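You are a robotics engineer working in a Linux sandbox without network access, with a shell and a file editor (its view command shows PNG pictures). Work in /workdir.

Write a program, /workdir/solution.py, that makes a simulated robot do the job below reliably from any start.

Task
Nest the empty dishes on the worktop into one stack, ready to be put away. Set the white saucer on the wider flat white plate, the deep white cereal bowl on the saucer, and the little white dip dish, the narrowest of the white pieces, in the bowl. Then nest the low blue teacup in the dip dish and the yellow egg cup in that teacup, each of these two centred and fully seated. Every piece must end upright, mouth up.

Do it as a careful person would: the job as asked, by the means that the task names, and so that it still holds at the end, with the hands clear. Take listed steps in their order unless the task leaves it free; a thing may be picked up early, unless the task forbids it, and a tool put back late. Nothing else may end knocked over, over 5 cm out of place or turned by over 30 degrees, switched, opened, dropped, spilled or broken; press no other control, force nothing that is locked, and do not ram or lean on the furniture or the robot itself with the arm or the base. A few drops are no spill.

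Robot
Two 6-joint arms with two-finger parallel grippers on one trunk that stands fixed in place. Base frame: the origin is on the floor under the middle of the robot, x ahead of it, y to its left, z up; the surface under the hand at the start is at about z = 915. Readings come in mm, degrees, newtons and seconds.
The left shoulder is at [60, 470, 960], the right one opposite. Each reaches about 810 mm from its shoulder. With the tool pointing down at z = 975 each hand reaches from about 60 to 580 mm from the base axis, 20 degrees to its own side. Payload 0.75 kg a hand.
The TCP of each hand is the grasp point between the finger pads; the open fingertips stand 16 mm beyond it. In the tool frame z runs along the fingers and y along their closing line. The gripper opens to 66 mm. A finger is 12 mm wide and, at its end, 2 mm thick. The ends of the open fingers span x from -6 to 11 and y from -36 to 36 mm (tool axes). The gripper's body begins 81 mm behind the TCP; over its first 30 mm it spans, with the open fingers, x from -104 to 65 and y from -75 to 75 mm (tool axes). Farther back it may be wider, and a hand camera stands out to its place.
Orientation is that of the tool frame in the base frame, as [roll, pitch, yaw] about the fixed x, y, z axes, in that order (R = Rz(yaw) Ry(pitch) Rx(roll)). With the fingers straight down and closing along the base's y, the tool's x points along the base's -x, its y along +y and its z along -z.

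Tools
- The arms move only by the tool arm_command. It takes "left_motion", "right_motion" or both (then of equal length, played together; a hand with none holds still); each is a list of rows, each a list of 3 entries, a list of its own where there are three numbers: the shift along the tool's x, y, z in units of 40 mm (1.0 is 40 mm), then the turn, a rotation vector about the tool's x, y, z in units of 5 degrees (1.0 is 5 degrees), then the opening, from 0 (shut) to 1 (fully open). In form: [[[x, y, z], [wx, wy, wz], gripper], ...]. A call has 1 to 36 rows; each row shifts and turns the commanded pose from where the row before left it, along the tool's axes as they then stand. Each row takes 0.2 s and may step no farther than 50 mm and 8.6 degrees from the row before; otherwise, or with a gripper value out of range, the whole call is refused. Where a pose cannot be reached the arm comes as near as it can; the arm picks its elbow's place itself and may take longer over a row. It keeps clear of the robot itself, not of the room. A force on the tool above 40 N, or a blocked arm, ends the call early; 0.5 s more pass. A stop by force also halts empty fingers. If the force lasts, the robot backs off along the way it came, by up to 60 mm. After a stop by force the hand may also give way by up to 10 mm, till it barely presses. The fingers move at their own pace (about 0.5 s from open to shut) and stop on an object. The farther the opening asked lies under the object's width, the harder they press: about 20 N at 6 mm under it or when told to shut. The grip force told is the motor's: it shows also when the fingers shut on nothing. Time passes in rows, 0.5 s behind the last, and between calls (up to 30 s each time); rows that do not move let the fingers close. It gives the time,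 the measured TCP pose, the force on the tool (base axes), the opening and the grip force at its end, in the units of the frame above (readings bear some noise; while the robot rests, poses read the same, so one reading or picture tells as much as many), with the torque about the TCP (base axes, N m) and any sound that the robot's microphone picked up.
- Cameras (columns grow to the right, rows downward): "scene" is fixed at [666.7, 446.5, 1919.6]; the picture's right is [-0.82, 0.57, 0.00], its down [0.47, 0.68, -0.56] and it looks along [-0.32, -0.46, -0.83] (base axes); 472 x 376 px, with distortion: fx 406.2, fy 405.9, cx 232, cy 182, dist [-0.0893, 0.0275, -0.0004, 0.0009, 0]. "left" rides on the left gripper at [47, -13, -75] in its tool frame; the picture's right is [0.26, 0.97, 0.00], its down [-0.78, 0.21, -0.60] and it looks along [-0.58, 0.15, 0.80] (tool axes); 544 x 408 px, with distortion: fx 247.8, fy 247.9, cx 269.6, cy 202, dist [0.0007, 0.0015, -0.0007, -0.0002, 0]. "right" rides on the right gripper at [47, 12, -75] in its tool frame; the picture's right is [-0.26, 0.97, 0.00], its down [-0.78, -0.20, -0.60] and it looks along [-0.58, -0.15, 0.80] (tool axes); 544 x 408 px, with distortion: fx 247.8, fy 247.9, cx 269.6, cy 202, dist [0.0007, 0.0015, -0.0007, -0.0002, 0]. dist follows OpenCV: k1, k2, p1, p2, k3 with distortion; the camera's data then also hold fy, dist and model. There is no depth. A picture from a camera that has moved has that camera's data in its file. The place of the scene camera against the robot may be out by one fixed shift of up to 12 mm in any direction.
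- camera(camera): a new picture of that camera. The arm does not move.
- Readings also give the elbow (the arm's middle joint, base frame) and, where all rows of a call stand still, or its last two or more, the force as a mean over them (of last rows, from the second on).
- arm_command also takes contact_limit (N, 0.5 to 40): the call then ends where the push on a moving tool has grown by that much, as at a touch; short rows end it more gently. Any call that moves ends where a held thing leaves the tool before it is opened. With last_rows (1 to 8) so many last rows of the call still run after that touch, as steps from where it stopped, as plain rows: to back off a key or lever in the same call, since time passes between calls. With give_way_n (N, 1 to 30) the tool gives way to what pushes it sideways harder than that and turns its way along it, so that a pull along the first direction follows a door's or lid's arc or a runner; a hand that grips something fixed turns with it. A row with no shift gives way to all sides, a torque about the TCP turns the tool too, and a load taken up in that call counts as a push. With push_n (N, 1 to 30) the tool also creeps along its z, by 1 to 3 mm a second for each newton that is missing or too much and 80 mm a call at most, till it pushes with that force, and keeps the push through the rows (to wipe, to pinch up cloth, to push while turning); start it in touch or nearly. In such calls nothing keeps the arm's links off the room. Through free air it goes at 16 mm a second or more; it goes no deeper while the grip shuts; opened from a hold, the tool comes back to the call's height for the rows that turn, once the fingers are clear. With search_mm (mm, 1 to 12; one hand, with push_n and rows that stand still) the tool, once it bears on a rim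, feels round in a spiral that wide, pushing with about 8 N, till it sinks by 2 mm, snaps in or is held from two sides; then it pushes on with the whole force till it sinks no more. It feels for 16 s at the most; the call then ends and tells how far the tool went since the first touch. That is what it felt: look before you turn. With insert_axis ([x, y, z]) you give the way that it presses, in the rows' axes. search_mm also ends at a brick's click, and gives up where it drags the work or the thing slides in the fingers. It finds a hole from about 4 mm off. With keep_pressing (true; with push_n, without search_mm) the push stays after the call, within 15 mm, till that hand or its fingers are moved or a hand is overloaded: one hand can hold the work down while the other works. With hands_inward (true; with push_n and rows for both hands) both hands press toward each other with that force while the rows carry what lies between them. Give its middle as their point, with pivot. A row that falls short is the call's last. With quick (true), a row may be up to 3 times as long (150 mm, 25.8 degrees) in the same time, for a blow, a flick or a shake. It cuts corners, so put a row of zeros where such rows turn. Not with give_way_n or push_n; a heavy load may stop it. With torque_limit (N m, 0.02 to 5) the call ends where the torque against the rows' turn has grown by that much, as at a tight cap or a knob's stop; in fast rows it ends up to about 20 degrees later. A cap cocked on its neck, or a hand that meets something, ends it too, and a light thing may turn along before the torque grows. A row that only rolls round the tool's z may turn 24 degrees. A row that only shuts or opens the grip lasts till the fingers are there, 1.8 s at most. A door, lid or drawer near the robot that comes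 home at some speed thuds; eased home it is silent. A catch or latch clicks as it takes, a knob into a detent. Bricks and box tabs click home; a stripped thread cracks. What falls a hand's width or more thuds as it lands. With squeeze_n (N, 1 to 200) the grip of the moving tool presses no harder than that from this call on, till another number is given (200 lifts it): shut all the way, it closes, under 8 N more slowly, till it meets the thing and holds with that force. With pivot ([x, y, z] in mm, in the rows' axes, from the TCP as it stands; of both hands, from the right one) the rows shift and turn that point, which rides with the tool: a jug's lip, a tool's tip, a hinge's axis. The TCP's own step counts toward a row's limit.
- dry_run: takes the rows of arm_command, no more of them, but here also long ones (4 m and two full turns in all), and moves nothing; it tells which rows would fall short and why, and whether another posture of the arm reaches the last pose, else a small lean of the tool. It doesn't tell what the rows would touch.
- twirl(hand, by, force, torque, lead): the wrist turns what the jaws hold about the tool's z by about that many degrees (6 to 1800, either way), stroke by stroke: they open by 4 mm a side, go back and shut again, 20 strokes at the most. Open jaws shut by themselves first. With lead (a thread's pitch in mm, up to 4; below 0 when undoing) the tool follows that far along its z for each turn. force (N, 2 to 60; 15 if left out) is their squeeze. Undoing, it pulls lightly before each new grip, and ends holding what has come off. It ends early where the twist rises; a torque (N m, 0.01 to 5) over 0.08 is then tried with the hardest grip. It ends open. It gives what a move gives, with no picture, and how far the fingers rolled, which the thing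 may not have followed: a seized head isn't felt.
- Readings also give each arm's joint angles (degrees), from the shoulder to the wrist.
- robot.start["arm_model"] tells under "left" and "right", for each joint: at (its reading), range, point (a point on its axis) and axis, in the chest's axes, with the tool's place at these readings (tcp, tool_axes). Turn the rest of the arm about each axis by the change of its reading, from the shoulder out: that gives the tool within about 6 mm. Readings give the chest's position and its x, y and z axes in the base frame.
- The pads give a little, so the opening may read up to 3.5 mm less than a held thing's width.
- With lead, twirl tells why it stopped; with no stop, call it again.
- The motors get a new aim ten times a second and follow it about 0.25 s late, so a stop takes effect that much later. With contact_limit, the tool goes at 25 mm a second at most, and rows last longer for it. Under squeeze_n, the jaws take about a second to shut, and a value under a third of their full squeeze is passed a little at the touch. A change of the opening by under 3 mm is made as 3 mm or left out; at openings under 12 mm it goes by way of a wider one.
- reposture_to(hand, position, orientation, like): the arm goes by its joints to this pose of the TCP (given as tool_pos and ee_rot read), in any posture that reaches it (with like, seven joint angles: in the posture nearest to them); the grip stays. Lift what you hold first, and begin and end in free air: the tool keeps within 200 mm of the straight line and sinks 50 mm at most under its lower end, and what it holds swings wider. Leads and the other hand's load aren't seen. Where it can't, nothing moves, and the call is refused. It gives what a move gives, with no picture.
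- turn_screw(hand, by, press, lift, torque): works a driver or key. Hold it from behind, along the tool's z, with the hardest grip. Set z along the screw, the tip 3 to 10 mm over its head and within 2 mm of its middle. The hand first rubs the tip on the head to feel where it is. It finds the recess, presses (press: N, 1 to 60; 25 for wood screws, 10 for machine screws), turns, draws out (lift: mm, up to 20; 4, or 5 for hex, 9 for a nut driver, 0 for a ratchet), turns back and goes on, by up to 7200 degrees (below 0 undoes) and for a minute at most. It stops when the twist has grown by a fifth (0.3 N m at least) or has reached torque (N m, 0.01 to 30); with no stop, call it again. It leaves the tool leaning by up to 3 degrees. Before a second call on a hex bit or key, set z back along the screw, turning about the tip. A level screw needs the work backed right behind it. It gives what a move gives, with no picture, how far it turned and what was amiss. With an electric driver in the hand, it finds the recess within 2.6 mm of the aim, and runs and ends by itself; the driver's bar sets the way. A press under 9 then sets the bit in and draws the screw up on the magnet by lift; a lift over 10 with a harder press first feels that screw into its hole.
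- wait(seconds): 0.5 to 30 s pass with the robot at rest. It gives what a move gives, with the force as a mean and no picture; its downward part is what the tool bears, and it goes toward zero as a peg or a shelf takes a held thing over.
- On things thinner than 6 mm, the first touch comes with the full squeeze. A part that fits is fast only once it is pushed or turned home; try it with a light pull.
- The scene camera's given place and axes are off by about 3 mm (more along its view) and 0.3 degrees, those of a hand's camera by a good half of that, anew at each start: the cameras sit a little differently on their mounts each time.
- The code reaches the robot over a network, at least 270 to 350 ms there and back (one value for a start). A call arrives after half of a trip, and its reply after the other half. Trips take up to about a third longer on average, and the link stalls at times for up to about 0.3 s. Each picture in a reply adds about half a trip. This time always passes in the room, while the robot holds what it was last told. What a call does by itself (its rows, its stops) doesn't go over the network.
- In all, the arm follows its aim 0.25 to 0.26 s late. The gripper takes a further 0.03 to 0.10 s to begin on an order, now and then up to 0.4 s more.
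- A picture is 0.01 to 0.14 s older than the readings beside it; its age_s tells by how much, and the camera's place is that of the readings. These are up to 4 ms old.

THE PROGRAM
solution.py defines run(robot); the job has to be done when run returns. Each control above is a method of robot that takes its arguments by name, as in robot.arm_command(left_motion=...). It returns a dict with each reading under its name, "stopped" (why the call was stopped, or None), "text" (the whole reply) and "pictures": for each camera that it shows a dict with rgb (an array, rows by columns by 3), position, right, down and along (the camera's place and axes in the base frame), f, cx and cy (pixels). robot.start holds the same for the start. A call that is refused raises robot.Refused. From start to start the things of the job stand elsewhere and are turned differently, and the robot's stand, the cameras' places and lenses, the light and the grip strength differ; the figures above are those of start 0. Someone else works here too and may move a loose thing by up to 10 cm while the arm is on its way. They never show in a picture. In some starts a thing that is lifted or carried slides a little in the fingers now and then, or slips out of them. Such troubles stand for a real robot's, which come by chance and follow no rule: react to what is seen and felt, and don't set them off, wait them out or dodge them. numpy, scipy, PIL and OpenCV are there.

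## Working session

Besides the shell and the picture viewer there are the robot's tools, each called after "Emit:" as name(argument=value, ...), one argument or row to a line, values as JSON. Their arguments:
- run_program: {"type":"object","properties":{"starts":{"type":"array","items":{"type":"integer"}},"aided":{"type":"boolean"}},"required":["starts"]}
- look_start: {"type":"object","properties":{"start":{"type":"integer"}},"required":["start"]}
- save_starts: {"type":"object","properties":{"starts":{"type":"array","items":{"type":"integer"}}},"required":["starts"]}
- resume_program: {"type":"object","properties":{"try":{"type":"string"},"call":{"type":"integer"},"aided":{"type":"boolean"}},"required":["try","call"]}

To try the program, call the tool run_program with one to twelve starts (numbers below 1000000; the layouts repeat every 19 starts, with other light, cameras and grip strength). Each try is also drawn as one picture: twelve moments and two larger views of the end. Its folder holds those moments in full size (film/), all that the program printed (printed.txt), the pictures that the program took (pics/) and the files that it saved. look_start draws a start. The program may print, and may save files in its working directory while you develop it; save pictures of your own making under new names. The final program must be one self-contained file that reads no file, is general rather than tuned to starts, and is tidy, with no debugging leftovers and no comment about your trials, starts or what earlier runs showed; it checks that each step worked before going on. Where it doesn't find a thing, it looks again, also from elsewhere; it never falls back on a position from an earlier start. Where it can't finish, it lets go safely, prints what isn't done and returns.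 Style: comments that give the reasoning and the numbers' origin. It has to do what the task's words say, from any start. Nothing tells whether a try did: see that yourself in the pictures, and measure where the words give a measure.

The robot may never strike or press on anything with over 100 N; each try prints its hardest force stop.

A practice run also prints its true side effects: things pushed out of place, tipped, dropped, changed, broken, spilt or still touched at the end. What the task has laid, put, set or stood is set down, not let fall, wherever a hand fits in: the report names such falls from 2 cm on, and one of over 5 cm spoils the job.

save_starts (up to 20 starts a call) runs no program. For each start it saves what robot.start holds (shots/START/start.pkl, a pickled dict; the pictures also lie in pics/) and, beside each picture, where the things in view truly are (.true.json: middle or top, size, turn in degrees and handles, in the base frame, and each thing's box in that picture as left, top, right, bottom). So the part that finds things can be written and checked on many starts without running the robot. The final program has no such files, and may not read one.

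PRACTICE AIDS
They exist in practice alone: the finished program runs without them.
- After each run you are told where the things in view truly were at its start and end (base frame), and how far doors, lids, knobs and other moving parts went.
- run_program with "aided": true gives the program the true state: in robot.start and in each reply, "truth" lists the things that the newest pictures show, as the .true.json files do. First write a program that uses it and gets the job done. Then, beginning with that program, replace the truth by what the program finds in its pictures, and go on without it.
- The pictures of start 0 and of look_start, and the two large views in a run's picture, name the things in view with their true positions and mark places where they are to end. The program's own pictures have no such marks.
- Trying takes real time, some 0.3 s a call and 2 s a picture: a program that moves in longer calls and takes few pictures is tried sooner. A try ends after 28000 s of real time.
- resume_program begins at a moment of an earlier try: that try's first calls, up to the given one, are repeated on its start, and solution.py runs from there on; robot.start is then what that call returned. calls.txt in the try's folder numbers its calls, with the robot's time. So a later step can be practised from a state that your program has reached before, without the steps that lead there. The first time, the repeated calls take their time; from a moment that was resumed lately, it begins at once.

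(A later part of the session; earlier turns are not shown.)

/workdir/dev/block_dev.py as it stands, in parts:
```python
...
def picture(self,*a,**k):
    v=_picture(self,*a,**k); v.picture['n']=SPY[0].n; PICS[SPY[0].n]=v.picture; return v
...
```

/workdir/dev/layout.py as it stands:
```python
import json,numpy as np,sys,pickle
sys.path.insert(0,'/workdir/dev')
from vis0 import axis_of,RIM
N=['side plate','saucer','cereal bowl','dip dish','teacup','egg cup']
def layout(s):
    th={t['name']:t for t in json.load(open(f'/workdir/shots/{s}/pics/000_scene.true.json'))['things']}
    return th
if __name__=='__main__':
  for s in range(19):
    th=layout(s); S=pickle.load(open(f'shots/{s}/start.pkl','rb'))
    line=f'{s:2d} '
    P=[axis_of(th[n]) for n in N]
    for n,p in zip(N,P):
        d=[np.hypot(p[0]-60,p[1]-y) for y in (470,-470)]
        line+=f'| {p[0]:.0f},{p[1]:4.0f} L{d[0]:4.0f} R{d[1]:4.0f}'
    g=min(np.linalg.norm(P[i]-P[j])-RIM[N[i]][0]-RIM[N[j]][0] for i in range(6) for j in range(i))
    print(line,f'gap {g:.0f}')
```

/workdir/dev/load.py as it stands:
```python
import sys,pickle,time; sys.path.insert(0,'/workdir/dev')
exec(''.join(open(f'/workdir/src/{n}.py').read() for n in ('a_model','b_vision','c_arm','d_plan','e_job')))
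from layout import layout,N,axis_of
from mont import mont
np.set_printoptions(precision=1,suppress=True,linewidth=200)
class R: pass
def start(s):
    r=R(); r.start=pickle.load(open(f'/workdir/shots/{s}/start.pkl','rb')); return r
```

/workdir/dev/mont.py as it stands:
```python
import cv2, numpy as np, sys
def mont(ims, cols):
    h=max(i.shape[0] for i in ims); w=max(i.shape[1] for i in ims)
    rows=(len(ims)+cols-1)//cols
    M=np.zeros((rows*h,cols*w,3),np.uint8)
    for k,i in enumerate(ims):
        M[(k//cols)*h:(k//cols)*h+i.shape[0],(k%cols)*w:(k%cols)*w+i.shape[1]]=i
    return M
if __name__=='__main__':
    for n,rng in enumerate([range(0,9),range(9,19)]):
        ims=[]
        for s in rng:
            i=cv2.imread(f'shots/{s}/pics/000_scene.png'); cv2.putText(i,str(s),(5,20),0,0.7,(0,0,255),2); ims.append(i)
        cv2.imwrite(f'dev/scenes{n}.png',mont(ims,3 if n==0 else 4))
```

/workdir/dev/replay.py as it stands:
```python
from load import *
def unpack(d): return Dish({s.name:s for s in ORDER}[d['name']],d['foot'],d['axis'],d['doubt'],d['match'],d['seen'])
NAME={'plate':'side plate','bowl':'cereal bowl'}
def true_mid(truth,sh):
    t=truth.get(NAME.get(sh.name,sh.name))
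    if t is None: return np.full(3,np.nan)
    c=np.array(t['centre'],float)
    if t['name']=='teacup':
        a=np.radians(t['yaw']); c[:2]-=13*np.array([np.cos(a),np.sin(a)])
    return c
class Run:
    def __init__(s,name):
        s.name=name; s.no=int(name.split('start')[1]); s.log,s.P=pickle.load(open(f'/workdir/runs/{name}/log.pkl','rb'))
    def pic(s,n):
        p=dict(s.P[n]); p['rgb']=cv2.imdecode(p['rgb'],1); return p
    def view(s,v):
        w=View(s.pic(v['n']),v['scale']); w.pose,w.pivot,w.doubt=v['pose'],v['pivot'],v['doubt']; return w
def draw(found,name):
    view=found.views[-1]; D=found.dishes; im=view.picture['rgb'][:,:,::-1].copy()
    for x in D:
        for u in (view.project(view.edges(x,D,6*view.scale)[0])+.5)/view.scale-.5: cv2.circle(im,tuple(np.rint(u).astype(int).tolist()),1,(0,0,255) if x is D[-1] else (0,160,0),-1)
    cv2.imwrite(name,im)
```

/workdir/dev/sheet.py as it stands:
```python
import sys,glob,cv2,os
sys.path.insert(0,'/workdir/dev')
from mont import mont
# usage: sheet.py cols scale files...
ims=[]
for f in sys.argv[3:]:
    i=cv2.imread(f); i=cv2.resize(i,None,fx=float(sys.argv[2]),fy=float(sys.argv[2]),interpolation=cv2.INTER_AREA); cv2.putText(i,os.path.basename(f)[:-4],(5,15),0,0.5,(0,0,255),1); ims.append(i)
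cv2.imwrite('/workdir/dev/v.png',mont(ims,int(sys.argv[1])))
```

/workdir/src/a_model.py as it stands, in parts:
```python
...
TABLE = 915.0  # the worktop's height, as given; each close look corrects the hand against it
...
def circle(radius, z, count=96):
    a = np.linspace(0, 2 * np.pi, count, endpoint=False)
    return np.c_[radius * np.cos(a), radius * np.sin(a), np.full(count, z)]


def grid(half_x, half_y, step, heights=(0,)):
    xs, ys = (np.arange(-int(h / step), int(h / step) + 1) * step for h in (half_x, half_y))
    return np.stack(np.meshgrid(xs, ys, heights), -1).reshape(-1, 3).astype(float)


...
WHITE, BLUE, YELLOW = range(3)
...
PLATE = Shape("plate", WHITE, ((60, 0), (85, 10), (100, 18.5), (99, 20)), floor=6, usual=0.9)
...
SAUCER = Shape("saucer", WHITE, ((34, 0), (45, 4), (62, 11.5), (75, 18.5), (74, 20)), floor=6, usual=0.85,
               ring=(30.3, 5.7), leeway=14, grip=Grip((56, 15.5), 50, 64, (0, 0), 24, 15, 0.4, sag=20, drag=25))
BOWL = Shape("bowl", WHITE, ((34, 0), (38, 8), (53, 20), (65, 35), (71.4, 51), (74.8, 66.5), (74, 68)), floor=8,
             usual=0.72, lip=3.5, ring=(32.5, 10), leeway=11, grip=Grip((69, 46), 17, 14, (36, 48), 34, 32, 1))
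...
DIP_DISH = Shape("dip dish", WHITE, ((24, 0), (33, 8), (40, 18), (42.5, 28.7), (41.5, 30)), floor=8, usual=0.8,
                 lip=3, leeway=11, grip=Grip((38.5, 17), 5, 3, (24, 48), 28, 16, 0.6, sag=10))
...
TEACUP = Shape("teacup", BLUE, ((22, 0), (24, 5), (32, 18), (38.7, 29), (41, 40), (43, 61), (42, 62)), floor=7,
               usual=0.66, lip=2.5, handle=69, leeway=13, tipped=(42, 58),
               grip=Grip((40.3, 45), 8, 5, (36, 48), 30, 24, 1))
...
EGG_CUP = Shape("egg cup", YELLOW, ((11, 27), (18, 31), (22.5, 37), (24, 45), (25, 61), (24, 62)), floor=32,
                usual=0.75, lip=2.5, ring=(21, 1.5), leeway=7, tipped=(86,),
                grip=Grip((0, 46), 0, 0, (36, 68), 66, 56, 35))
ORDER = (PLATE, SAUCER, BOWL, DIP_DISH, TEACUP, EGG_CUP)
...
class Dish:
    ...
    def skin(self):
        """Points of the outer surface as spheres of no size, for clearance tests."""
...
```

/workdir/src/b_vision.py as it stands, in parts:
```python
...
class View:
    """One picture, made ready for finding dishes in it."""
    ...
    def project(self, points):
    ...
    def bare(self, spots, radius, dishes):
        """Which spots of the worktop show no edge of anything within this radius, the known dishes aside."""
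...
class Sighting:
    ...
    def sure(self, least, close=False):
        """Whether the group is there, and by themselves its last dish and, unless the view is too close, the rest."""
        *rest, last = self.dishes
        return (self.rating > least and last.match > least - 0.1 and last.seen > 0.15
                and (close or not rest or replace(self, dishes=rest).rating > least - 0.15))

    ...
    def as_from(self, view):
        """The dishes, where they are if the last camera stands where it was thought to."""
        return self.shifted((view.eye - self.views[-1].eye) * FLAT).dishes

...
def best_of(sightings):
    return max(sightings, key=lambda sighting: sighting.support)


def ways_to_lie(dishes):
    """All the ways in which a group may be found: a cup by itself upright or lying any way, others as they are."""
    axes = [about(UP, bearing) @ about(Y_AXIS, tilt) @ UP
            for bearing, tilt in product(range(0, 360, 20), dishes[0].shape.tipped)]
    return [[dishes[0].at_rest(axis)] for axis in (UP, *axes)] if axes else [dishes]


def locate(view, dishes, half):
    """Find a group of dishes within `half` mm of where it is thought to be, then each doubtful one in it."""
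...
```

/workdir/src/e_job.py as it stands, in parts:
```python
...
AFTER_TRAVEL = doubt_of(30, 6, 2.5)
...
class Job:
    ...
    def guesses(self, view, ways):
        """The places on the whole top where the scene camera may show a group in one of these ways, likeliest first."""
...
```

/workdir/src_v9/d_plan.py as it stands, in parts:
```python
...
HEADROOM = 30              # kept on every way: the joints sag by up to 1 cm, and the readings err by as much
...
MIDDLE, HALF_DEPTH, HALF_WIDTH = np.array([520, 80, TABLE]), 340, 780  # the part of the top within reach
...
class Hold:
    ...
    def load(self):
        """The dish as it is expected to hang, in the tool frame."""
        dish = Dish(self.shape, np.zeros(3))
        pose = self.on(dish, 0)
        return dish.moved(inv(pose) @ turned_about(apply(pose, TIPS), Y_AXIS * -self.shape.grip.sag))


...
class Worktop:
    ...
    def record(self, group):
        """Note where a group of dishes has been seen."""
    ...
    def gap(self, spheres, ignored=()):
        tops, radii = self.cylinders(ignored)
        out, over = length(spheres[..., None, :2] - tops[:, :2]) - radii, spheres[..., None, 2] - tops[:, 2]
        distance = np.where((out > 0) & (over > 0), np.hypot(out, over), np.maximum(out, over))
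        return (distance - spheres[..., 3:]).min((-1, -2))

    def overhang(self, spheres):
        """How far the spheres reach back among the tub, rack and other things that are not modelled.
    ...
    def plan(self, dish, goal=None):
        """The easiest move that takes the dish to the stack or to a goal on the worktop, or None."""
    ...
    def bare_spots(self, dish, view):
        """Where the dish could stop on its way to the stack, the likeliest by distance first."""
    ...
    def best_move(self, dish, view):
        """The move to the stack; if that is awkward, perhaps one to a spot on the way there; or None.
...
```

```bash
cd /workdir && sed -n 258,420p src/b_vision.py
```

```text
@dataclass(frozen=True)
class Sighting:
    """Dishes that stand together, and the pictures that show them.

    The dishes are the datum: it is the cameras that are moved to fit, and each dish only within its doubt.
    """
    views: list
    dishes: list
    doubt: np.ndarray = None  # that the fit leaves of the last camera's pose

    @property
    def rating(self):
        """How well the pictures bear out the dishes; each counts by how much of it is in sight."""
        return sum(d.match * d.seen for d in self.dishes) / max(sum(d.seen for d in self.dishes), 0.4)

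    @property
    def support(self):
        """The measure for comparing fits: edges count for or against, so nothing is gained by hiding a dish."""
        return sum(d.seen * (d.match - 0.45) for d in self.dishes)

    def sure(self, least, close=False):
        """Whether the group is there, and by themselves its last dish and, unless the view is too close, the rest."""
        *rest, last = self.dishes
        return (self.rating > least and last.match > least - 0.1 and last.seen > 0.15
                and (close or not rest or replace(self, dishes=rest).rating > least - 0.15))

    def shifted(self, v):
        return replace(self, views=[view.shifted(v) for view in self.views], dishes=[d.stepped(v) for d in self.dishes])

    def as_from(self, view):
        """The dishes, where they are if the last camera stands where it was thought to."""
        return self.shifted((view.eye - self.views[-1].eye) * FLAT).dishes

    def joined(self, earlier):
        """This sighting and an earlier one as one, starting with the last dish where their lines of sight cross."""
        *others, last = self.dishes
        points = np.array([last.top, earlier.dishes[-1].top])
        rays = unit(points - [self.views[-1].eye, earlier.views[-1].eye])
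        across = np.eye(3) - 0.99 * rays[:, None] * rays[..., None]  # the rest settles lines that are all but parallel
        crossing = np.linalg.solve(across.sum(0), (across @ points[..., None]).sum(0)).ravel()
        return Sighting(earlier.views + self.views, [*others, last.stepped(crossing - last.top)]).fitted(4)

    def stepped(self, steps):
        views = [view.moved(shifted(turned_about(view.pivot, [*step[3:], 0]), step[:3]))
                 for view, step in zip(self.views, steps)]
        return Sighting(views, [d.stepped(step[:3], step[3:]) for d, step in zip(self.dishes, steps[len(views):])])

    def fitted(self, widest=5):
        """Cameras and dishes, fitted to the edges by robust least squares within an ever narrower band."""
        def motion(points, rates, pivot, axes):
            return np.c_[rates, np.radians(np.cross(points - pivot, rates)) @ axes[:3, :2]]

        prior = inv(block_diag(*(thing.doubt for thing in self.views + self.dishes)))
        x = np.zeros(len(prior))
        for reach in (*np.geomspace(widest, 2, int(widest / 2) + 3), 2, 2):
            now, rows, tallies = self.stepped(x.reshape(-1, 5)), [], np.zeros((len(self.dishes), 3))
            for (v, view), (i, dish) in product(enumerate(now.views), enumerate(now.dishes)):
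                points, rates, offsets, strength, tally = view.measure(dish, now.dishes, reach)
                J = np.zeros((len(points), len(x) // 5, 5))
                J[:, v] = -motion(points, rates, view.pivot, np.eye(3))
                J[:, len(now.views) + i] = motion(points, rates, dish.top, dish.pose)
                rows.append((J.reshape(-1, len(x)), offsets, strength))
                tallies[i] += tally
            J, offsets, strength = (np.concatenate(r) for r in zip(*rows))
            step = np.zeros(len(x))
            for _ in range(4):
                # Neighbouring points err together, so each counts as less sure than it is.
                w = strength / (1 + ((offsets - J @ step) / (0.3 * reach)) ** 2) / (0.8 * reach) ** 2
                doubt = inv(J.T @ (J * w[:, None]) + prior)
                step = doubt @ (J.T @ (w * offsets) - prior @ x)
            x += step
        now, last = self.stepped(x.reshape(-1, 5)), slice(5 * len(self.views) - 5, 5 * len(self.views))
        dishes = [replace(d, match=borne_out / max(visible, 10) / d.shape.usual, seen=visible / max(expected, 1))
                  for d, (borne_out, visible, expected) in zip(now.dishes, tallies)]
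        return Sighting(now.views, dishes, doubt[last, last])


def best_of(sightings):
    return max(sightings, key=lambda sighting: sighting.support)


def ways_to_lie(dishes):
    """All the ways in which a group may be found: a cup by itself upright or lying any way, others as they are."""
    axes = [about(UP, bearing) @ about(Y_AXIS, tilt) @ UP
            for bearing, tilt in product(range(0, 360, 20), dishes[0].shape.tipped)]
    return [[dishes[0].at_rest(axis)] for axis in (UP, *axes)] if axes else [dishes]


def locate(view, dishes, half):
    """Find a group of dishes within `half` mm of where it is thought to be, then each doubtful one in it."""
    def one_by_one(found):
        for i, dish in reversed(list(enumerate(dishes))):
            # A dish that others hide would only be drawn to their edges.
            if dish.spread > 2 and (dish is dishes[-1] or found.dishes[i].seen > 0.35):
                reach, count = 4 * dish.spread, 1 + int(dish.spread / 5)
                others = (replace(found, dishes=[*found.dishes[:i], dish.stepped(shift), *found.dishes[i + 1:]])
                          for shift in found.views[0].search([dish], reach, reach, 0, found.dishes, count)
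                          if length(dish.top + shift - found.dishes[i].top) > 2)
                found = best_of([found, *(other.fitted(4) for other in others)])
        return found

    firm = [d for d in dishes if d.spread < 6]
    shifts = view.search(firm, half, half, min(half / 2, 8) * (half < 60), dishes, 3 if half > 15 else 1)
    return best_of(one_by_one(Sighting([view.shifted(-shift)], dishes).fitted()) for shift in shifts)
```

```bash
cd /workdir/dev && P=../runs/037_start148/pics; python3 sheet.py 3 0.85 $P/013_scene.png $P/018_left.png $P/020_left.png $P/024_right.png $P/028_left.png $P/032_right.png $P/035_right.png $P/038_scene.png $P/247_scene.png
cat > t150.py <<'EOF'
from load import *
import json
def pic(run,name):
    p=json.load(open(f'/workdir/runs/{run}/pics/{name}.json')); p['rgb']=cv2.imread(f'/workdir/runs/{run}/pics/{name}.png')[:,:,::-1].copy()
    for k in ('position','right','down','along'): p[k]=np.array(p[k])
    return p
def setup(places,stack,handle):
    job=Job(start(0)); top=job.top
    for sh,xy in places: top.places.append(Dish(sh,np.r_[xy,TABLE])); top.record(top.places[-1:])
    for sh in ORDER[1:stack]: top.handle=handle; top.loose.pop(sh); top.stack.append(top.seat)
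    return job,top
if __name__=='__main__':
    job,top=setup([(PLATE,(463,115)),(SAUCER,(345,342)),(SAUCER,(425,330)),(BOWL,(368,-183)),(DIP_DISH,(549,-81)),(TEACUP,(538,285)),(EGG_CUP,(670,-63))],3,106)
    view=View(pic('037_start150','154_scene')); d=top.loose[DIP_DISH]
    sp=top.bare_spots(d,view); print(len(sp),np.array(sp)[:20,:2].tolist())
    t0=time.time(); m=top.plan(d); print('direct',m and (m.cost,m.hold.arm.side))
    m=top.best_move(d,view); print(m and (m.cost,m.hold.arm.side,m.goal and m.goal.foot),time.time()-t0)
    job,top=setup([(PLATE,(365,49)),(SAUCER,(327,396)),(BOWL,(358,-320)),(DIP_DISH,(556,-112)),(TEACUP,(513,285)),(EGG_CUP,(672,-54))],5,33)
    view=View(pic('037_start148','247_scene')); d=top.loose[EGG_CUP]
    sp=top.bare_spots(d,view); print(len(sp),np.array(sp)[:20,:2].tolist())
    t0=time.time(); m=top.plan(d); print('direct',m and (m.cost,m.hold.arm.side))
    m=top.best_move(d,view); print(m and (m.cost,m.hold.arm.side,m.goal and m.goal.foot),time.time()-t0)
EOF
python3 t150.py
```

```text
87 [[445.0, -70.0], [420.0, -95.0], [345.0, -145.0], [395.0, -120.0], [470.0, -70.0], [445.0, -95.0], [370.0, -145.0], [420.0, -120.0], [495.0, -70.0], [470.0, -95.0], [395.0, -145.0], [345.0, -170.0], [445.0, -120.0], [395.0, -170.0], [420.0, -195.0], [420.0, -220.0], [445.0, -220.0], [395.0, -195.0], [370.0, -170.0], [420.0, -170.0]]
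direct None
None 37.26444602012634
189 [[370.0, -145.0], [445.0, -245.0], [395.0, -170.0], [420.0, -195.0], [420.0, -220.0], [445.0, -220.0], [395.0, -195.0], [370.0, -170.0], [395.0, -145.0], [420.0, -170.0], [420.0, -245.0], [445.0, -195.0], [395.0, -220.0], [470.0, -220.0], [370.0, -195.0], [345.0, -170.0], [420.0, -270.0], [395.0, -120.0], [420.0, -145.0], [445.0, -170.0]]
direct None
(np.float64(18.81853198306809), 'right', array([ 370., -170.,  915.])) 1.7020914554595947
```

View /workdir/dev/v.png

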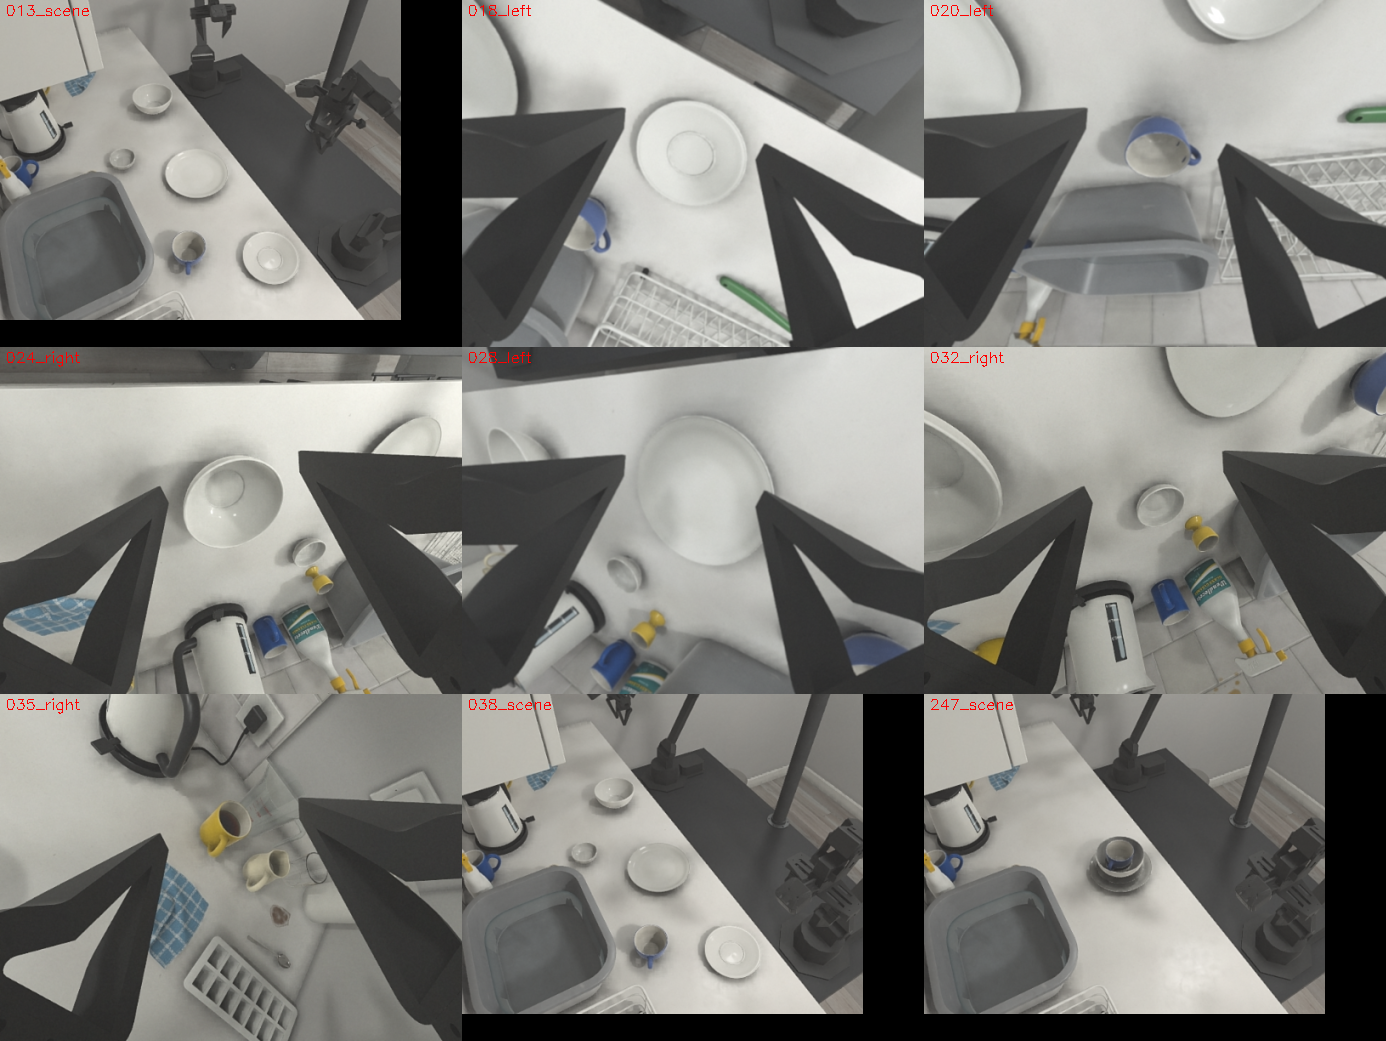

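```bash
cd /workdir/dev && cat > t150b.py <<'EOF'
from t150 import *
from replay import draw
job,top=setup([(PLATE,(463,115)),(SAUCER,(345,342)),(SAUCER,(425,330)),(BOWL,(368,-183)),(DIP_DISH,(549,-81)),(TEACUP,(538,285)),(EGG_CUP,(670,-63))],3,106)
view=View(pic('037_start150','154_scene')); dish=top.loose[DIP_DISH]; self=top
spots = MIDDLE + grid(220, 600, 25)
skins = Dish(dish.shape, np.zeros(3)).skin() + np.insert(spots, 3, 0, 1)[:, None]
front = min(d.foot[0] - d.shape.radius for d in self.places); margin = dish.shape.radius + 20
a=view.bare(spots, margin, self.places); b=spots[:, 0] > front + margin; c=self.gap(skins, [dish.shape]) > HEADROOM; e=self.overhang(skins) < 0
xs=sorted(set(spots[:,0])); ys=sorted(set(spots[:,1]))
print('     ',' '.join(f'{x:4.0f}' for x in xs))
for y in ys:
    if -300<y<420: print(f'{y:5.0f}',' '.join(''.join('.' if m[i] else k for m,k in zip((a,b,c,e),'bfgo')) for x in xs for i in np.where((spots[:,0]==x)&(spots[:,1]==y))[0]))
for xy in [(345,-20),(320,5),(320,30),(295,55),(295,80),(345,-45),(370,-45),(320,230),(345,255)]:
    g=Dish(DIP_DISH,np.r_[xy,TABLE]); m1=top.plan(dish,g); m2=top.plan(g)
    print(xy,m1 and (round(m1.cost,1),m1.hold.arm.side,m1.hold.pitch),m2 and (round(m2.cost,1),m2.hold.arm.side,m2.hold.pitch))
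# 148: what did the look at the mug give?
job=Job(start(0)); top=job.top
p=pic('037_start148','008_scene'); q=pic('037_start148','013_scene'); sv=View({**p,'rgb':np.maximum(p['rgb'],q['rgb'])})
for g, in job.guesses(sv,[[Dish(EGG_CUP,MIDDLE)]]): print('guess',g.foot,round(g.match,2),round(g.seen,2))
g=job.guesses(sv,[[Dish(EGG_CUP,MIDDLE)]])[0]
v=View(pic('037_start148','035_right')); v.doubt=AFTER_TRAVEL
for half in (40,140):
    f=best_of(locate(v,way,half) for way in (ways_to_lie(g) if half>100 else [g])); d=f.dishes[0]
    print(half,f.as_from(v)[0].foot,round(d.tilt),round(d.match,2),round(d.seen,2),f.sure(0.7),f.views[0].eye-v.eye); draw(f,f'm{half}.png')
EOF
python3 t150b.py; python3 sheet.py 2 1.2 m40.png m140.png
```

```text
       320  345  370  395  420  445  470  495  520  545  570  595  620  645  670  695  720
 -295 .f.. .... ...o ...o ...o ...o ...o ...o ...o ...o ...o ...o ...o ...o b..o b..o b..o
 -270 .f.. .... .... .... ...o ...o ...o ...o ...o ...o ...o ...o ...o ...o ...o b..o b..o
 -245 .f.. .... .... .... .... ...o ...o ...o ...o ...o ...o ...o ...o ...o ...o ...o b..o
 -220 .f.. .... .... .... .... .... .... ...o ...o ...o ...o ...o ...o ...o ...o ...o b..o
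 -195 .f.. .... .... .... .... .... .... .... ...o ...o ...o ...o ...o ...o ...o ...o b..o
 -170 .f.. .... .... .... .... .... .... .... .... .... ...o ...o ...o ...o ...o b..o b..o
 -145 .f.. .... .... .... .... .... .... .... .... .... .... ...o ..go ..go ..go b.go b.go
 -120 bf.. b... b... .... .... .... .... .... .... .... .... ..g. ..g. ..go ..go b.go b.go
  -95 bf.. b... b... b... .... .... .... .... .... .... .... ..g. b.g. b.g. b.go b.go b.go
  -70 bf.. b... b... b... b... .... .... .... .... .... .... b.g. b.g. b.g. b.g. b.go b.go
  -45 bf.. b... b... b... ..g. ..g. ..g. ..g. ..g. .... b... b.g. b.g. b.g. b.g. b.go b.go
  -20 bf.. b... b.g. b.g. ..g. ..g. ..g. b.g. b.g. ..g. b... b.g. b.g. b.g. b.go b.go b.go
    5 bf.. b.g. b.g. ..g. ..g. ..g. b.g. b.g. b.g. b.g. b.g. b... b.go b.go b.go b.go b.go
   30 bfg. b.g. ..g. ..g. ..g. ..g. b.g. b.g. b.g. b.g. b.g. b.go b..o b..o b.go b..o b..o
   55 bfg. ..g. ..g. ..g. ..g. ..g. b.g. b.g. b.g. b.g. b.go b.go b.go b..o b..o b..o b..o
   80 .fg. ..g. ..g. ..g. ..g. ..g. b.g. b.g. b.g. b.go b.go b.go b.go b..o b..o b..o b..o
  105 .fg. ..g. ..g. ..g. ..g. ..g. b.g. b.g. b.g. b.go b.go b.go b.go b..o b..o b..o b..o
  130 .fg. ..g. ..g. ..g. ..g. ..g. ..g. b.g. b.g. b.go b.go b.go b.go b..o b..o b..o b..o
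  155 .fg. ..g. ..g. ..g. ..g. ..g. ..g. ..g. ..g. ..go ..go b.go b.go b..o b..o b..o b..o
  180 .fg. ..g. ..g. ..g. ..g. ..g. ..g. ..g. ..g. ..go b.go b.go b.go b..o b..o b..o b..o
  205 .fg. ..g. ..g. ..g. ..g. ..g. ..g. ..g. ..g. ..go ..go b.go b.go b.go b..o b..o b..o
  230 .f.. ..g. ..g. ..g. ..g. ..g. ..g. ..g. ..g. ..go ..go b.go b.go b.go b..o b..o b..o
  255 .f.. .... ..g. ..g. ..g. ..g. ..g. ..g. ..g. ..g. ..go b.go b.go b.go b.go b..o b..o
  280 .f.. .... .... .... ..g. ..g. ..g. ..g. ..g. ..g. ..go b.go b.go b.go b.go b..o b..o
  305 .f.. .... .... .... ..g. ..g. ..g. ..g. ..g. ..g. ..go ..go b.go b.go b.go b..o b..o
  330 .f.. .... .... .... ..g. ..g. ..g. ..g. ..go ..go ..go ..go b.go b.go b.go b..o b..o
  355 .f.. .... .... .... ..g. ..g. ..g. ..go ..go ..go ..go ..go ..go b.go b..o b..o b..o
  380 .f.. .... .... .... .... ..g. ..g. ..go ..go ..go ..go b.go b.go b..o b..o b..o b..o
  405 .f.. .... .... .... .... ...o ..go ..go ..go ..go b.go b.go b..o b..o b..o b..o b..o
(345, -20) (np.float64(1.5), 'right', -36) (np.float64(1.1), 'left', -24)
(320, 5) (np.float64(1.5), 'right', -36) (np.float64(0.9), 'left', -24)
(320, 30) (np.float64(1.6), 'right', -36) (np.float64(1.0), 'left', -24)
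(295, 55) (np.float64(1.6), 'right', -36) (np.float64(0.8), 'left', -24)
(295, 80) (np.float64(1.6), 'right', -36) (np.float64(0.8), 'left', -24)
(345, -45) (np.float64(1.5), 'right', -36) (np.float64(1.0), 'left', -24)
(370, -45) (np.float64(1.5), 'right', -36) (np.float64(1.4), 'left', -24)
(320, 230) None (np.float64(0.7), 'left', -24)
(345, 255) None (np.float64(0.7), 'left', -24)
guess [ 714.2 -615.6  915. ] 0.23 0.97
guess [486.1 274.4 915. ] 0.02 1.0
40 [ 761.9 -579.   915. ] 0 0.45 0.7 False [-47.7 -36.6  -0.8]
140 [ 770.7 -548.3  935.8] 86 0.68 0.59 False [-59.  -36.4   0.1]
```

View /workdir/dev/v.png

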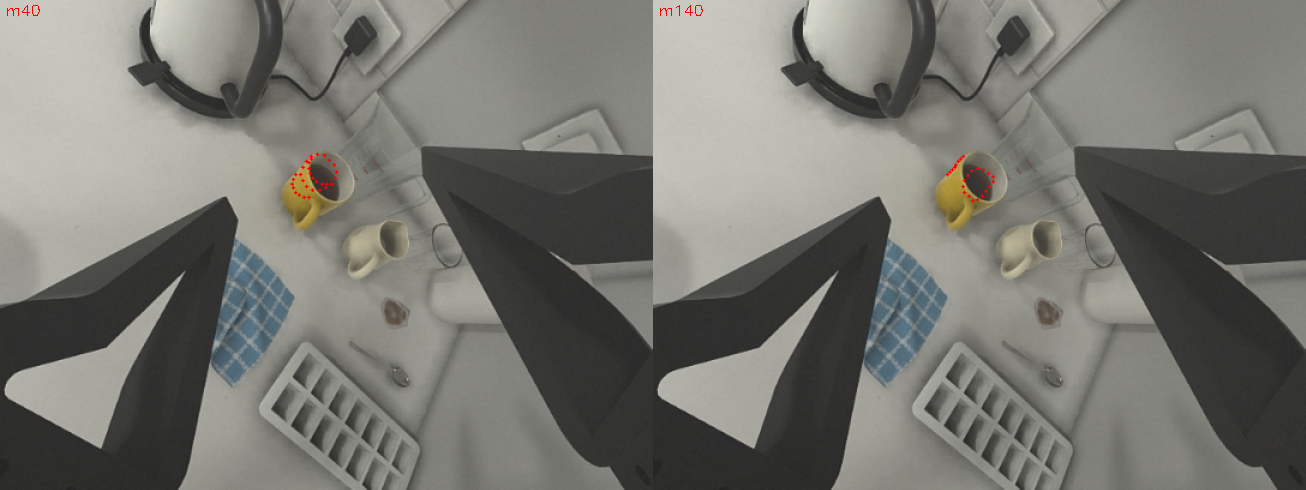

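```bash
cd /workdir && sed -n 150,234p src/b_vision.py
```

```text
                footward = normals @ (self.project(dish.foot) - self.project(dish.top)) > 0
                add(points, normals, footward & ~self.behind(points, dish), (1, 0), shape.colour)
        points, normals, weights, channels = (np.concatenate(p) for p in zip(*parts))
        keep = np.ones(len(points), bool)
        for other in company:
            if other.shape is not shape and length((other.foot - dish.foot)[:2]) < other.shape.radius + shape.radius:
                keep &= ~(self.behind if other.foot[2] > dish.foot[2] else self.under_rim)(points, other)
        return points[keep], normals[keep], weights[keep], channels[keep], weights.max(1).sum()

    def scan(self, dishes, shifts, company):
        """Edge evidence for the dishes, moved together by each of these small shifts; hidden edges give none."""
        evidence, total = np.zeros(len(shifts)), 1e-9
        size = max(np.ptp(self.project(self.outline(d)), axis=0).max() for d in dishes)
        for dish in dishes:
            points, normals, weights, channels, expected = self.edges(dish, company, np.clip(size / 14, 3, 15))
            way = np.rint(np.arctan2(normals[:, 1], normals[:, 0]) / (2 * np.pi) * BINS).astype(int)
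            rows, columns = self.index(self.project(points + shifts[:, None]))
            for channel in set(channels):
                m, maps = channels == channel, self.edge_maps(channel)
                falling, rising = (maps[(way[m] + k) % BINS, rows[:, m], columns[:, m]] for k in (0, BINS // 2))
                evidence += np.maximum(falling * weights[m, 0], rising * weights[m, 1]).sum(1)
            total += expected
        return evidence / total

    def search(self, dishes, half_x, half_y, half_z=0, company=(), count=4):
        """The likeliest shifts of a group of dishes, best first."""
        middle = dishes[0].top
        distance = length(middle - self.eye)
        pixel = distance / self.focal
        # Where the height is in doubt too, the plane that is searched is tipped toward the camera.
        plane = turn(swing(UP, (self.eye - middle) * [half_z ** 2, half_z ** 2, half_x ** 2])).T
        # An outline keeps its form over a patch of about a tenth of its distance.
        step = 1.7 * pixel
        patch = grid(*[min(0.06 * distance, half_x)] * 2, step, (-half_z, 0, half_z) if half_z > 5 else (0,))
        pitch = np.ptp(patch[:, 0]) + step
        shifts, evidence, patch = [np.zeros((1, 3))], [np.zeros(1)], patch @ plane
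        for cell in grid(half_x + 0.4 * pitch, half_y + 0.4 * pitch, pitch) @ plane:
            if self.shows(middle + cell, border=dishes[0].shape.radius / pixel):
                there = [d.stepped(cell) for d in dishes]
                shifts.append(cell + patch)
                evidence.append(self.scan(there, patch, [*there, *(d for d in company if d not in dishes)]))
        shifts, evidence, best = np.vstack(shifts), np.concatenate(evidence), []
        for _ in range(count):
            best.append(shifts[evidence.argmax()])
            evidence[length(shifts - best[-1]) < 7 * pixel] = -1
        return best

    def measure(self, dish, company, reach):
        """Find the true edge within `reach` pixels of each expected one.

        Returns the points, the pixels by which each mm in x, y, z moves their edge, the offsets and
        the strengths; then the weight of the edges that are borne out, visible and expected.
        """
        points, normals, weights, channels, expected = self.edges(dish, company)
        pixels = self.project(points)
        free = ~self.blind[self.index(pixels)]
        points, normals, weights, channels, pixels = (a[free] for a in (points, normals, weights, channels, pixels))
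        if not len(points):
            return points, points, np.zeros(0), np.zeros(0), (0, 0, expected)
        steps = np.arange(-int(2 * reach) - 12, int(2 * reach) + 13) / 2
        lines = pixels[:, None] + steps[:, None] * normals[:, None]
        along = np.c_[-normals[:, 1], normals[:, 0]][:, None]
        profiles = np.zeros(lines.shape[:2])
        for channel, k in product(set(channels), range(-2, 3)):  # a mean along the edge quiets the grain
            m = channels == channel
            profiles[m] += cv2.remap(self.channels[channel], (lines + k * along)[m].astype(np.float32), None,
                                     cv2.INTER_LINEAR, borderMode=cv2.BORDER_REPLICATE) / 5
        sharp, broad = (gaussian_filter1d(profiles, s, axis=1, order=1) for s in (1.6, 8))
        fall = (2 * (broad - sharp) * ~self.blind[self.index(lines)])[:, 11:-11]
        left, size, right = abs(fall[:, :-2]), abs(fall[:, 1:-1]), abs(fall[:, 2:])
        steps = steps[12:-12]
        strength = ((size >= left) & (size > right)) * np.tanh(0.6 * size ** 2)
        strength *= np.where(fall[:, 1:-1] > 0, weights[:, :1], weights[:, 1:])
        best = np.arange(len(points)), (strength * np.exp(-(steps / reach) ** 2)).argmax(1)
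        # The top of a parabola through the peak gives the fraction of a step.
        fraction = (right - left)[best] / np.maximum((2 * size - left - right)[best], 1e-9)
        offsets, strength = steps[best[1]] + 0.25 * np.clip(fraction, -1, 1), strength[best]
        rates = ((self.project(points + 0.1 * np.eye(3)[:, None]) - pixels) * normals).sum(2).T / 0.1
        hits = strength * np.exp(-(offsets / 1.2) ** 2)
        if dish.shape.colour == WHITE and len(company) == 1:  # the teacup and the mugs have the dip dish's rim
            hits *= ~self.coloured[self.index(pixels)]
        # A cup has to show its colour, for its pale lip alone could be any white rim.
        borne_out = min(hits.sum(), 3 * hits[channels == dish.shape.colour].sum())
        return points, rates, offsets, strength, (borne_out, weights.max(1).sum(), expected)
```

```bash
cd /workdir/dev && cat > t150c.py <<'EOF'
from t150 import *
ims=[]
for n in ('008_scene','154_scene'):
    import glob,os
    if n=='008_scene': n=os.path.basename(sorted(glob.glob('/workdir/runs/037_start150/pics/*_scene.png'))[2])[:-4]
    view=View(pic('037_start150',n))
    sharp, broad = (cv2.GaussianBlur(view.channels[WHITE], (0, 0), s) for s in (1, 2))
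    im=view.picture['rgb'][:,:,::-1].copy(); raw=im.copy()
    im[abs(sharp-broad)>3]=(0,0,255); im[view.blind]=(255,0,0)
    for xy in [(345,-20),(345,-45),(345,-95),(395,-70)]:
        for u in view.project(circle(62,0,40)+[*xy,TABLE]): im[int(u[1]),int(u[0])]=(0,200,0)
    ims+=[cv2.resize(i[100:300,130:400],None,fx=2.4,fy=2.4,interpolation=cv2.INTER_NEAREST) for i in (raw,im)]
cv2.imwrite('v.png',mont(ims,2))
EOF
python3 t150c.py; ls ../runs/*/log.pkl | wc -l; ls ../shots | sort -n | tr '\n' ' '; cat block_dev.py | head -70
```

```text
99
0 1 2 3 4 5 6 7 8 9 10 11 12 13 14 15 16 17 18 200 201 202 203 204 205 206 207 208 209 210 211 212 213 214 215 216 217 218 219 220 221 222 223 224 225 226 227 228 229 230 231 232 233 234 235 236 237 238 239 240 241 242 243 244 245 246 247 248 249 250 251 252 253 254 255 256 257 258 259 

# ======== development only
import pickle,sys,time,traceback
NAME={'plate':'side plate','bowl':'cereal bowl'}
np.set_printoptions(precision=1,suppress=True,linewidth=200)
def true_mid(t,sh):
    c=np.array(t['centre'],float)
    if t['name']=='teacup':
        a=np.radians(t['yaw']); c[:2]-=13*np.array([np.cos(a),np.sin(a)])
    return c
def box_mid(d): return d.middle
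class Spy:
    def __init__(s,robot): s.r=robot; s.Refused=robot.Refused; s.start=robot.start; s.truth={}; s.n=0; s.log=[]; s.last=robot.start; s.take(robot.start); s.f=open('trace.txt','w')
    def take(s,rep):
        for t in rep.get('truth',[]) or []: s.truth[t['name']]=t
    def p(s,*a): print(*a,file=s.f,flush=True)
    def __getattr__(s,name):
        def call(**k):
            if s.n>=520: raise RuntimeError('too many calls')
            rep=getattr(s.r,name)(**k); s.n+=1; s.take(rep)
            if 'left_tool_pos' in rep: s.last=rep
            odd=[l for l in rep.get('text','').split('\n') if not l.startswith(('left_','right_','chest','clock','left joints','right joints','truth')) and 'pics/' not in l and l.strip() and 'stops so far' not in l]
            if odd and name!='camera': s.p('   !!',s.n,' | '.join(odd)[:200],rep.get('left_grip_width'),rep.get('right_grip_width'))
            return rep
        return call
    def t(s,sh): return s.truth.get(NAME.get(sh.name,sh.name))
    def ts(s,sh):
        t=s.t(sh); return f"{true_mid(t,sh)}t{t.get('tilt')}" if t else '?'
def pack(d): return dict(name=d.shape.name,foot=d.foot,axis=d.axis,doubt=d.doubt,match=d.match,seen=d.seen)
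def packv(v): return dict(n=v.picture.get('n'),pose=v.pose,pivot=v.pivot,doubt=v.doubt,scale=v.scale)
SPY=[]; PICS={}; JL=[]
def show(found,tag,given=None,half=None):
    R=SPY[0]; view=found.views[-1]; D=found.dishes; d=D[-1]
    im=view.picture['rgb'][:,:,::-1].copy()
    for x in D:
        for u in (view.project(view.edges(x,D,6*view.scale)[0])+.5)/view.scale-.5: cv2.circle(im,tuple(np.rint(u).astype(int).tolist()),1,(0,0,255) if x is d else (0,160,0),-1)
    cv2.imwrite(f'fit{R.n:03d}_{d.shape.name[:3]}.jpg',im)
    R.log.append(dict(n=R.n,tag=tag,views=[packv(v) for v in found.views],found=[pack(x) for x in D],truth=dict(R.truth),half=half,given=given and (packv(given[0]),[pack(x) for x in given[1]])))
    s=f"  {R.n} {tag} {d.shape.name[:3]} "+' '.join(f'{x.match:.2f}/{x.seen:.1f}' for x in D)+f" t{d.tilt:.1f}"
    if len(D)==1:
        off=(given[0].eye-view.eye)*FLAT if given else 0
        s+=f" est{(box_mid(d)+off)[:2]} true{R.ts(d.shape)}"
    else:
        rel=box_mid(d)-box_mid(D[-2]); s+=f" rel{rel}"
        if R.t(d.shape) and R.t(D[-2].shape): s+=f" err{rel-true_mid(R.t(d.shape),d.shape)+true_mid(R.t(D[-2].shape),D[-2].shape)} T{R.t(d.shape).get('tilt')}"
    R.p(s)
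_locate=locate
def locate(view,dishes,half):
    found=_locate(view,dishes,half); f=sys._getframe(1)
    if f.f_code.co_name=='glance':
        d=found.as_from(view)[-1]; R=SPY[0]; view.picture['n']=R.n; PICS[R.n]=view.picture
        R.log.append(dict(n=R.n,tag='glance',views=[packv(v) for v in found.views],found=[pack(x) for x in found.dishes],truth=dict(R.truth),half=half,given=(packv(view),[pack(x) for x in dishes])))
        if half>100 or found.rating<0.6: R.p(f'  {R.n} glance{half} {d.shape.name[:3]} {found.rating:.2f} {d.match:.2f}/{d.seen:.1f} est{d.foot[:2]} true{R.ts(d.shape)}')
        return found
    if f.f_code.co_name=='seen': found.views[-1].picture['n']=SPY[0].n; SPY[0].log.append(dict(n=SPY[0].n,tag='has_s',truth=dict(SPY[0].truth),given=(packv(view),[pack(x) for x in dishes]),found=[pack(x) for x in found.dishes])); return found
    while f.f_code.co_name in('<genexpr>','best_of'): f=f.f_back
    if half>100 and dishes[0].shape.tipped and found.rating<0.6: return found
    show(found,f.f_code.co_name[:5].replace('nest','watch') if f.f_code.co_name!='look' else f.f_back.f_code.co_name[:4].replace('face','pick'),(view,dishes),half); return found
_fitted=Sighting.fitted
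def fitted(self,widest=5):
    found=_fitted(self,widest)
    if len(self.views)>1: show(found,'BOTH')
    return found
Sighting.fitted=fitted
_picture=Arm.picture
def picture(self,*a,**k):
    v=_picture(self,*a,**k); v.picture['n']=SPY[0].n; PICS[SPY[0].n]=v.picture; return v
Arm.picture=picture
def state(job):
```

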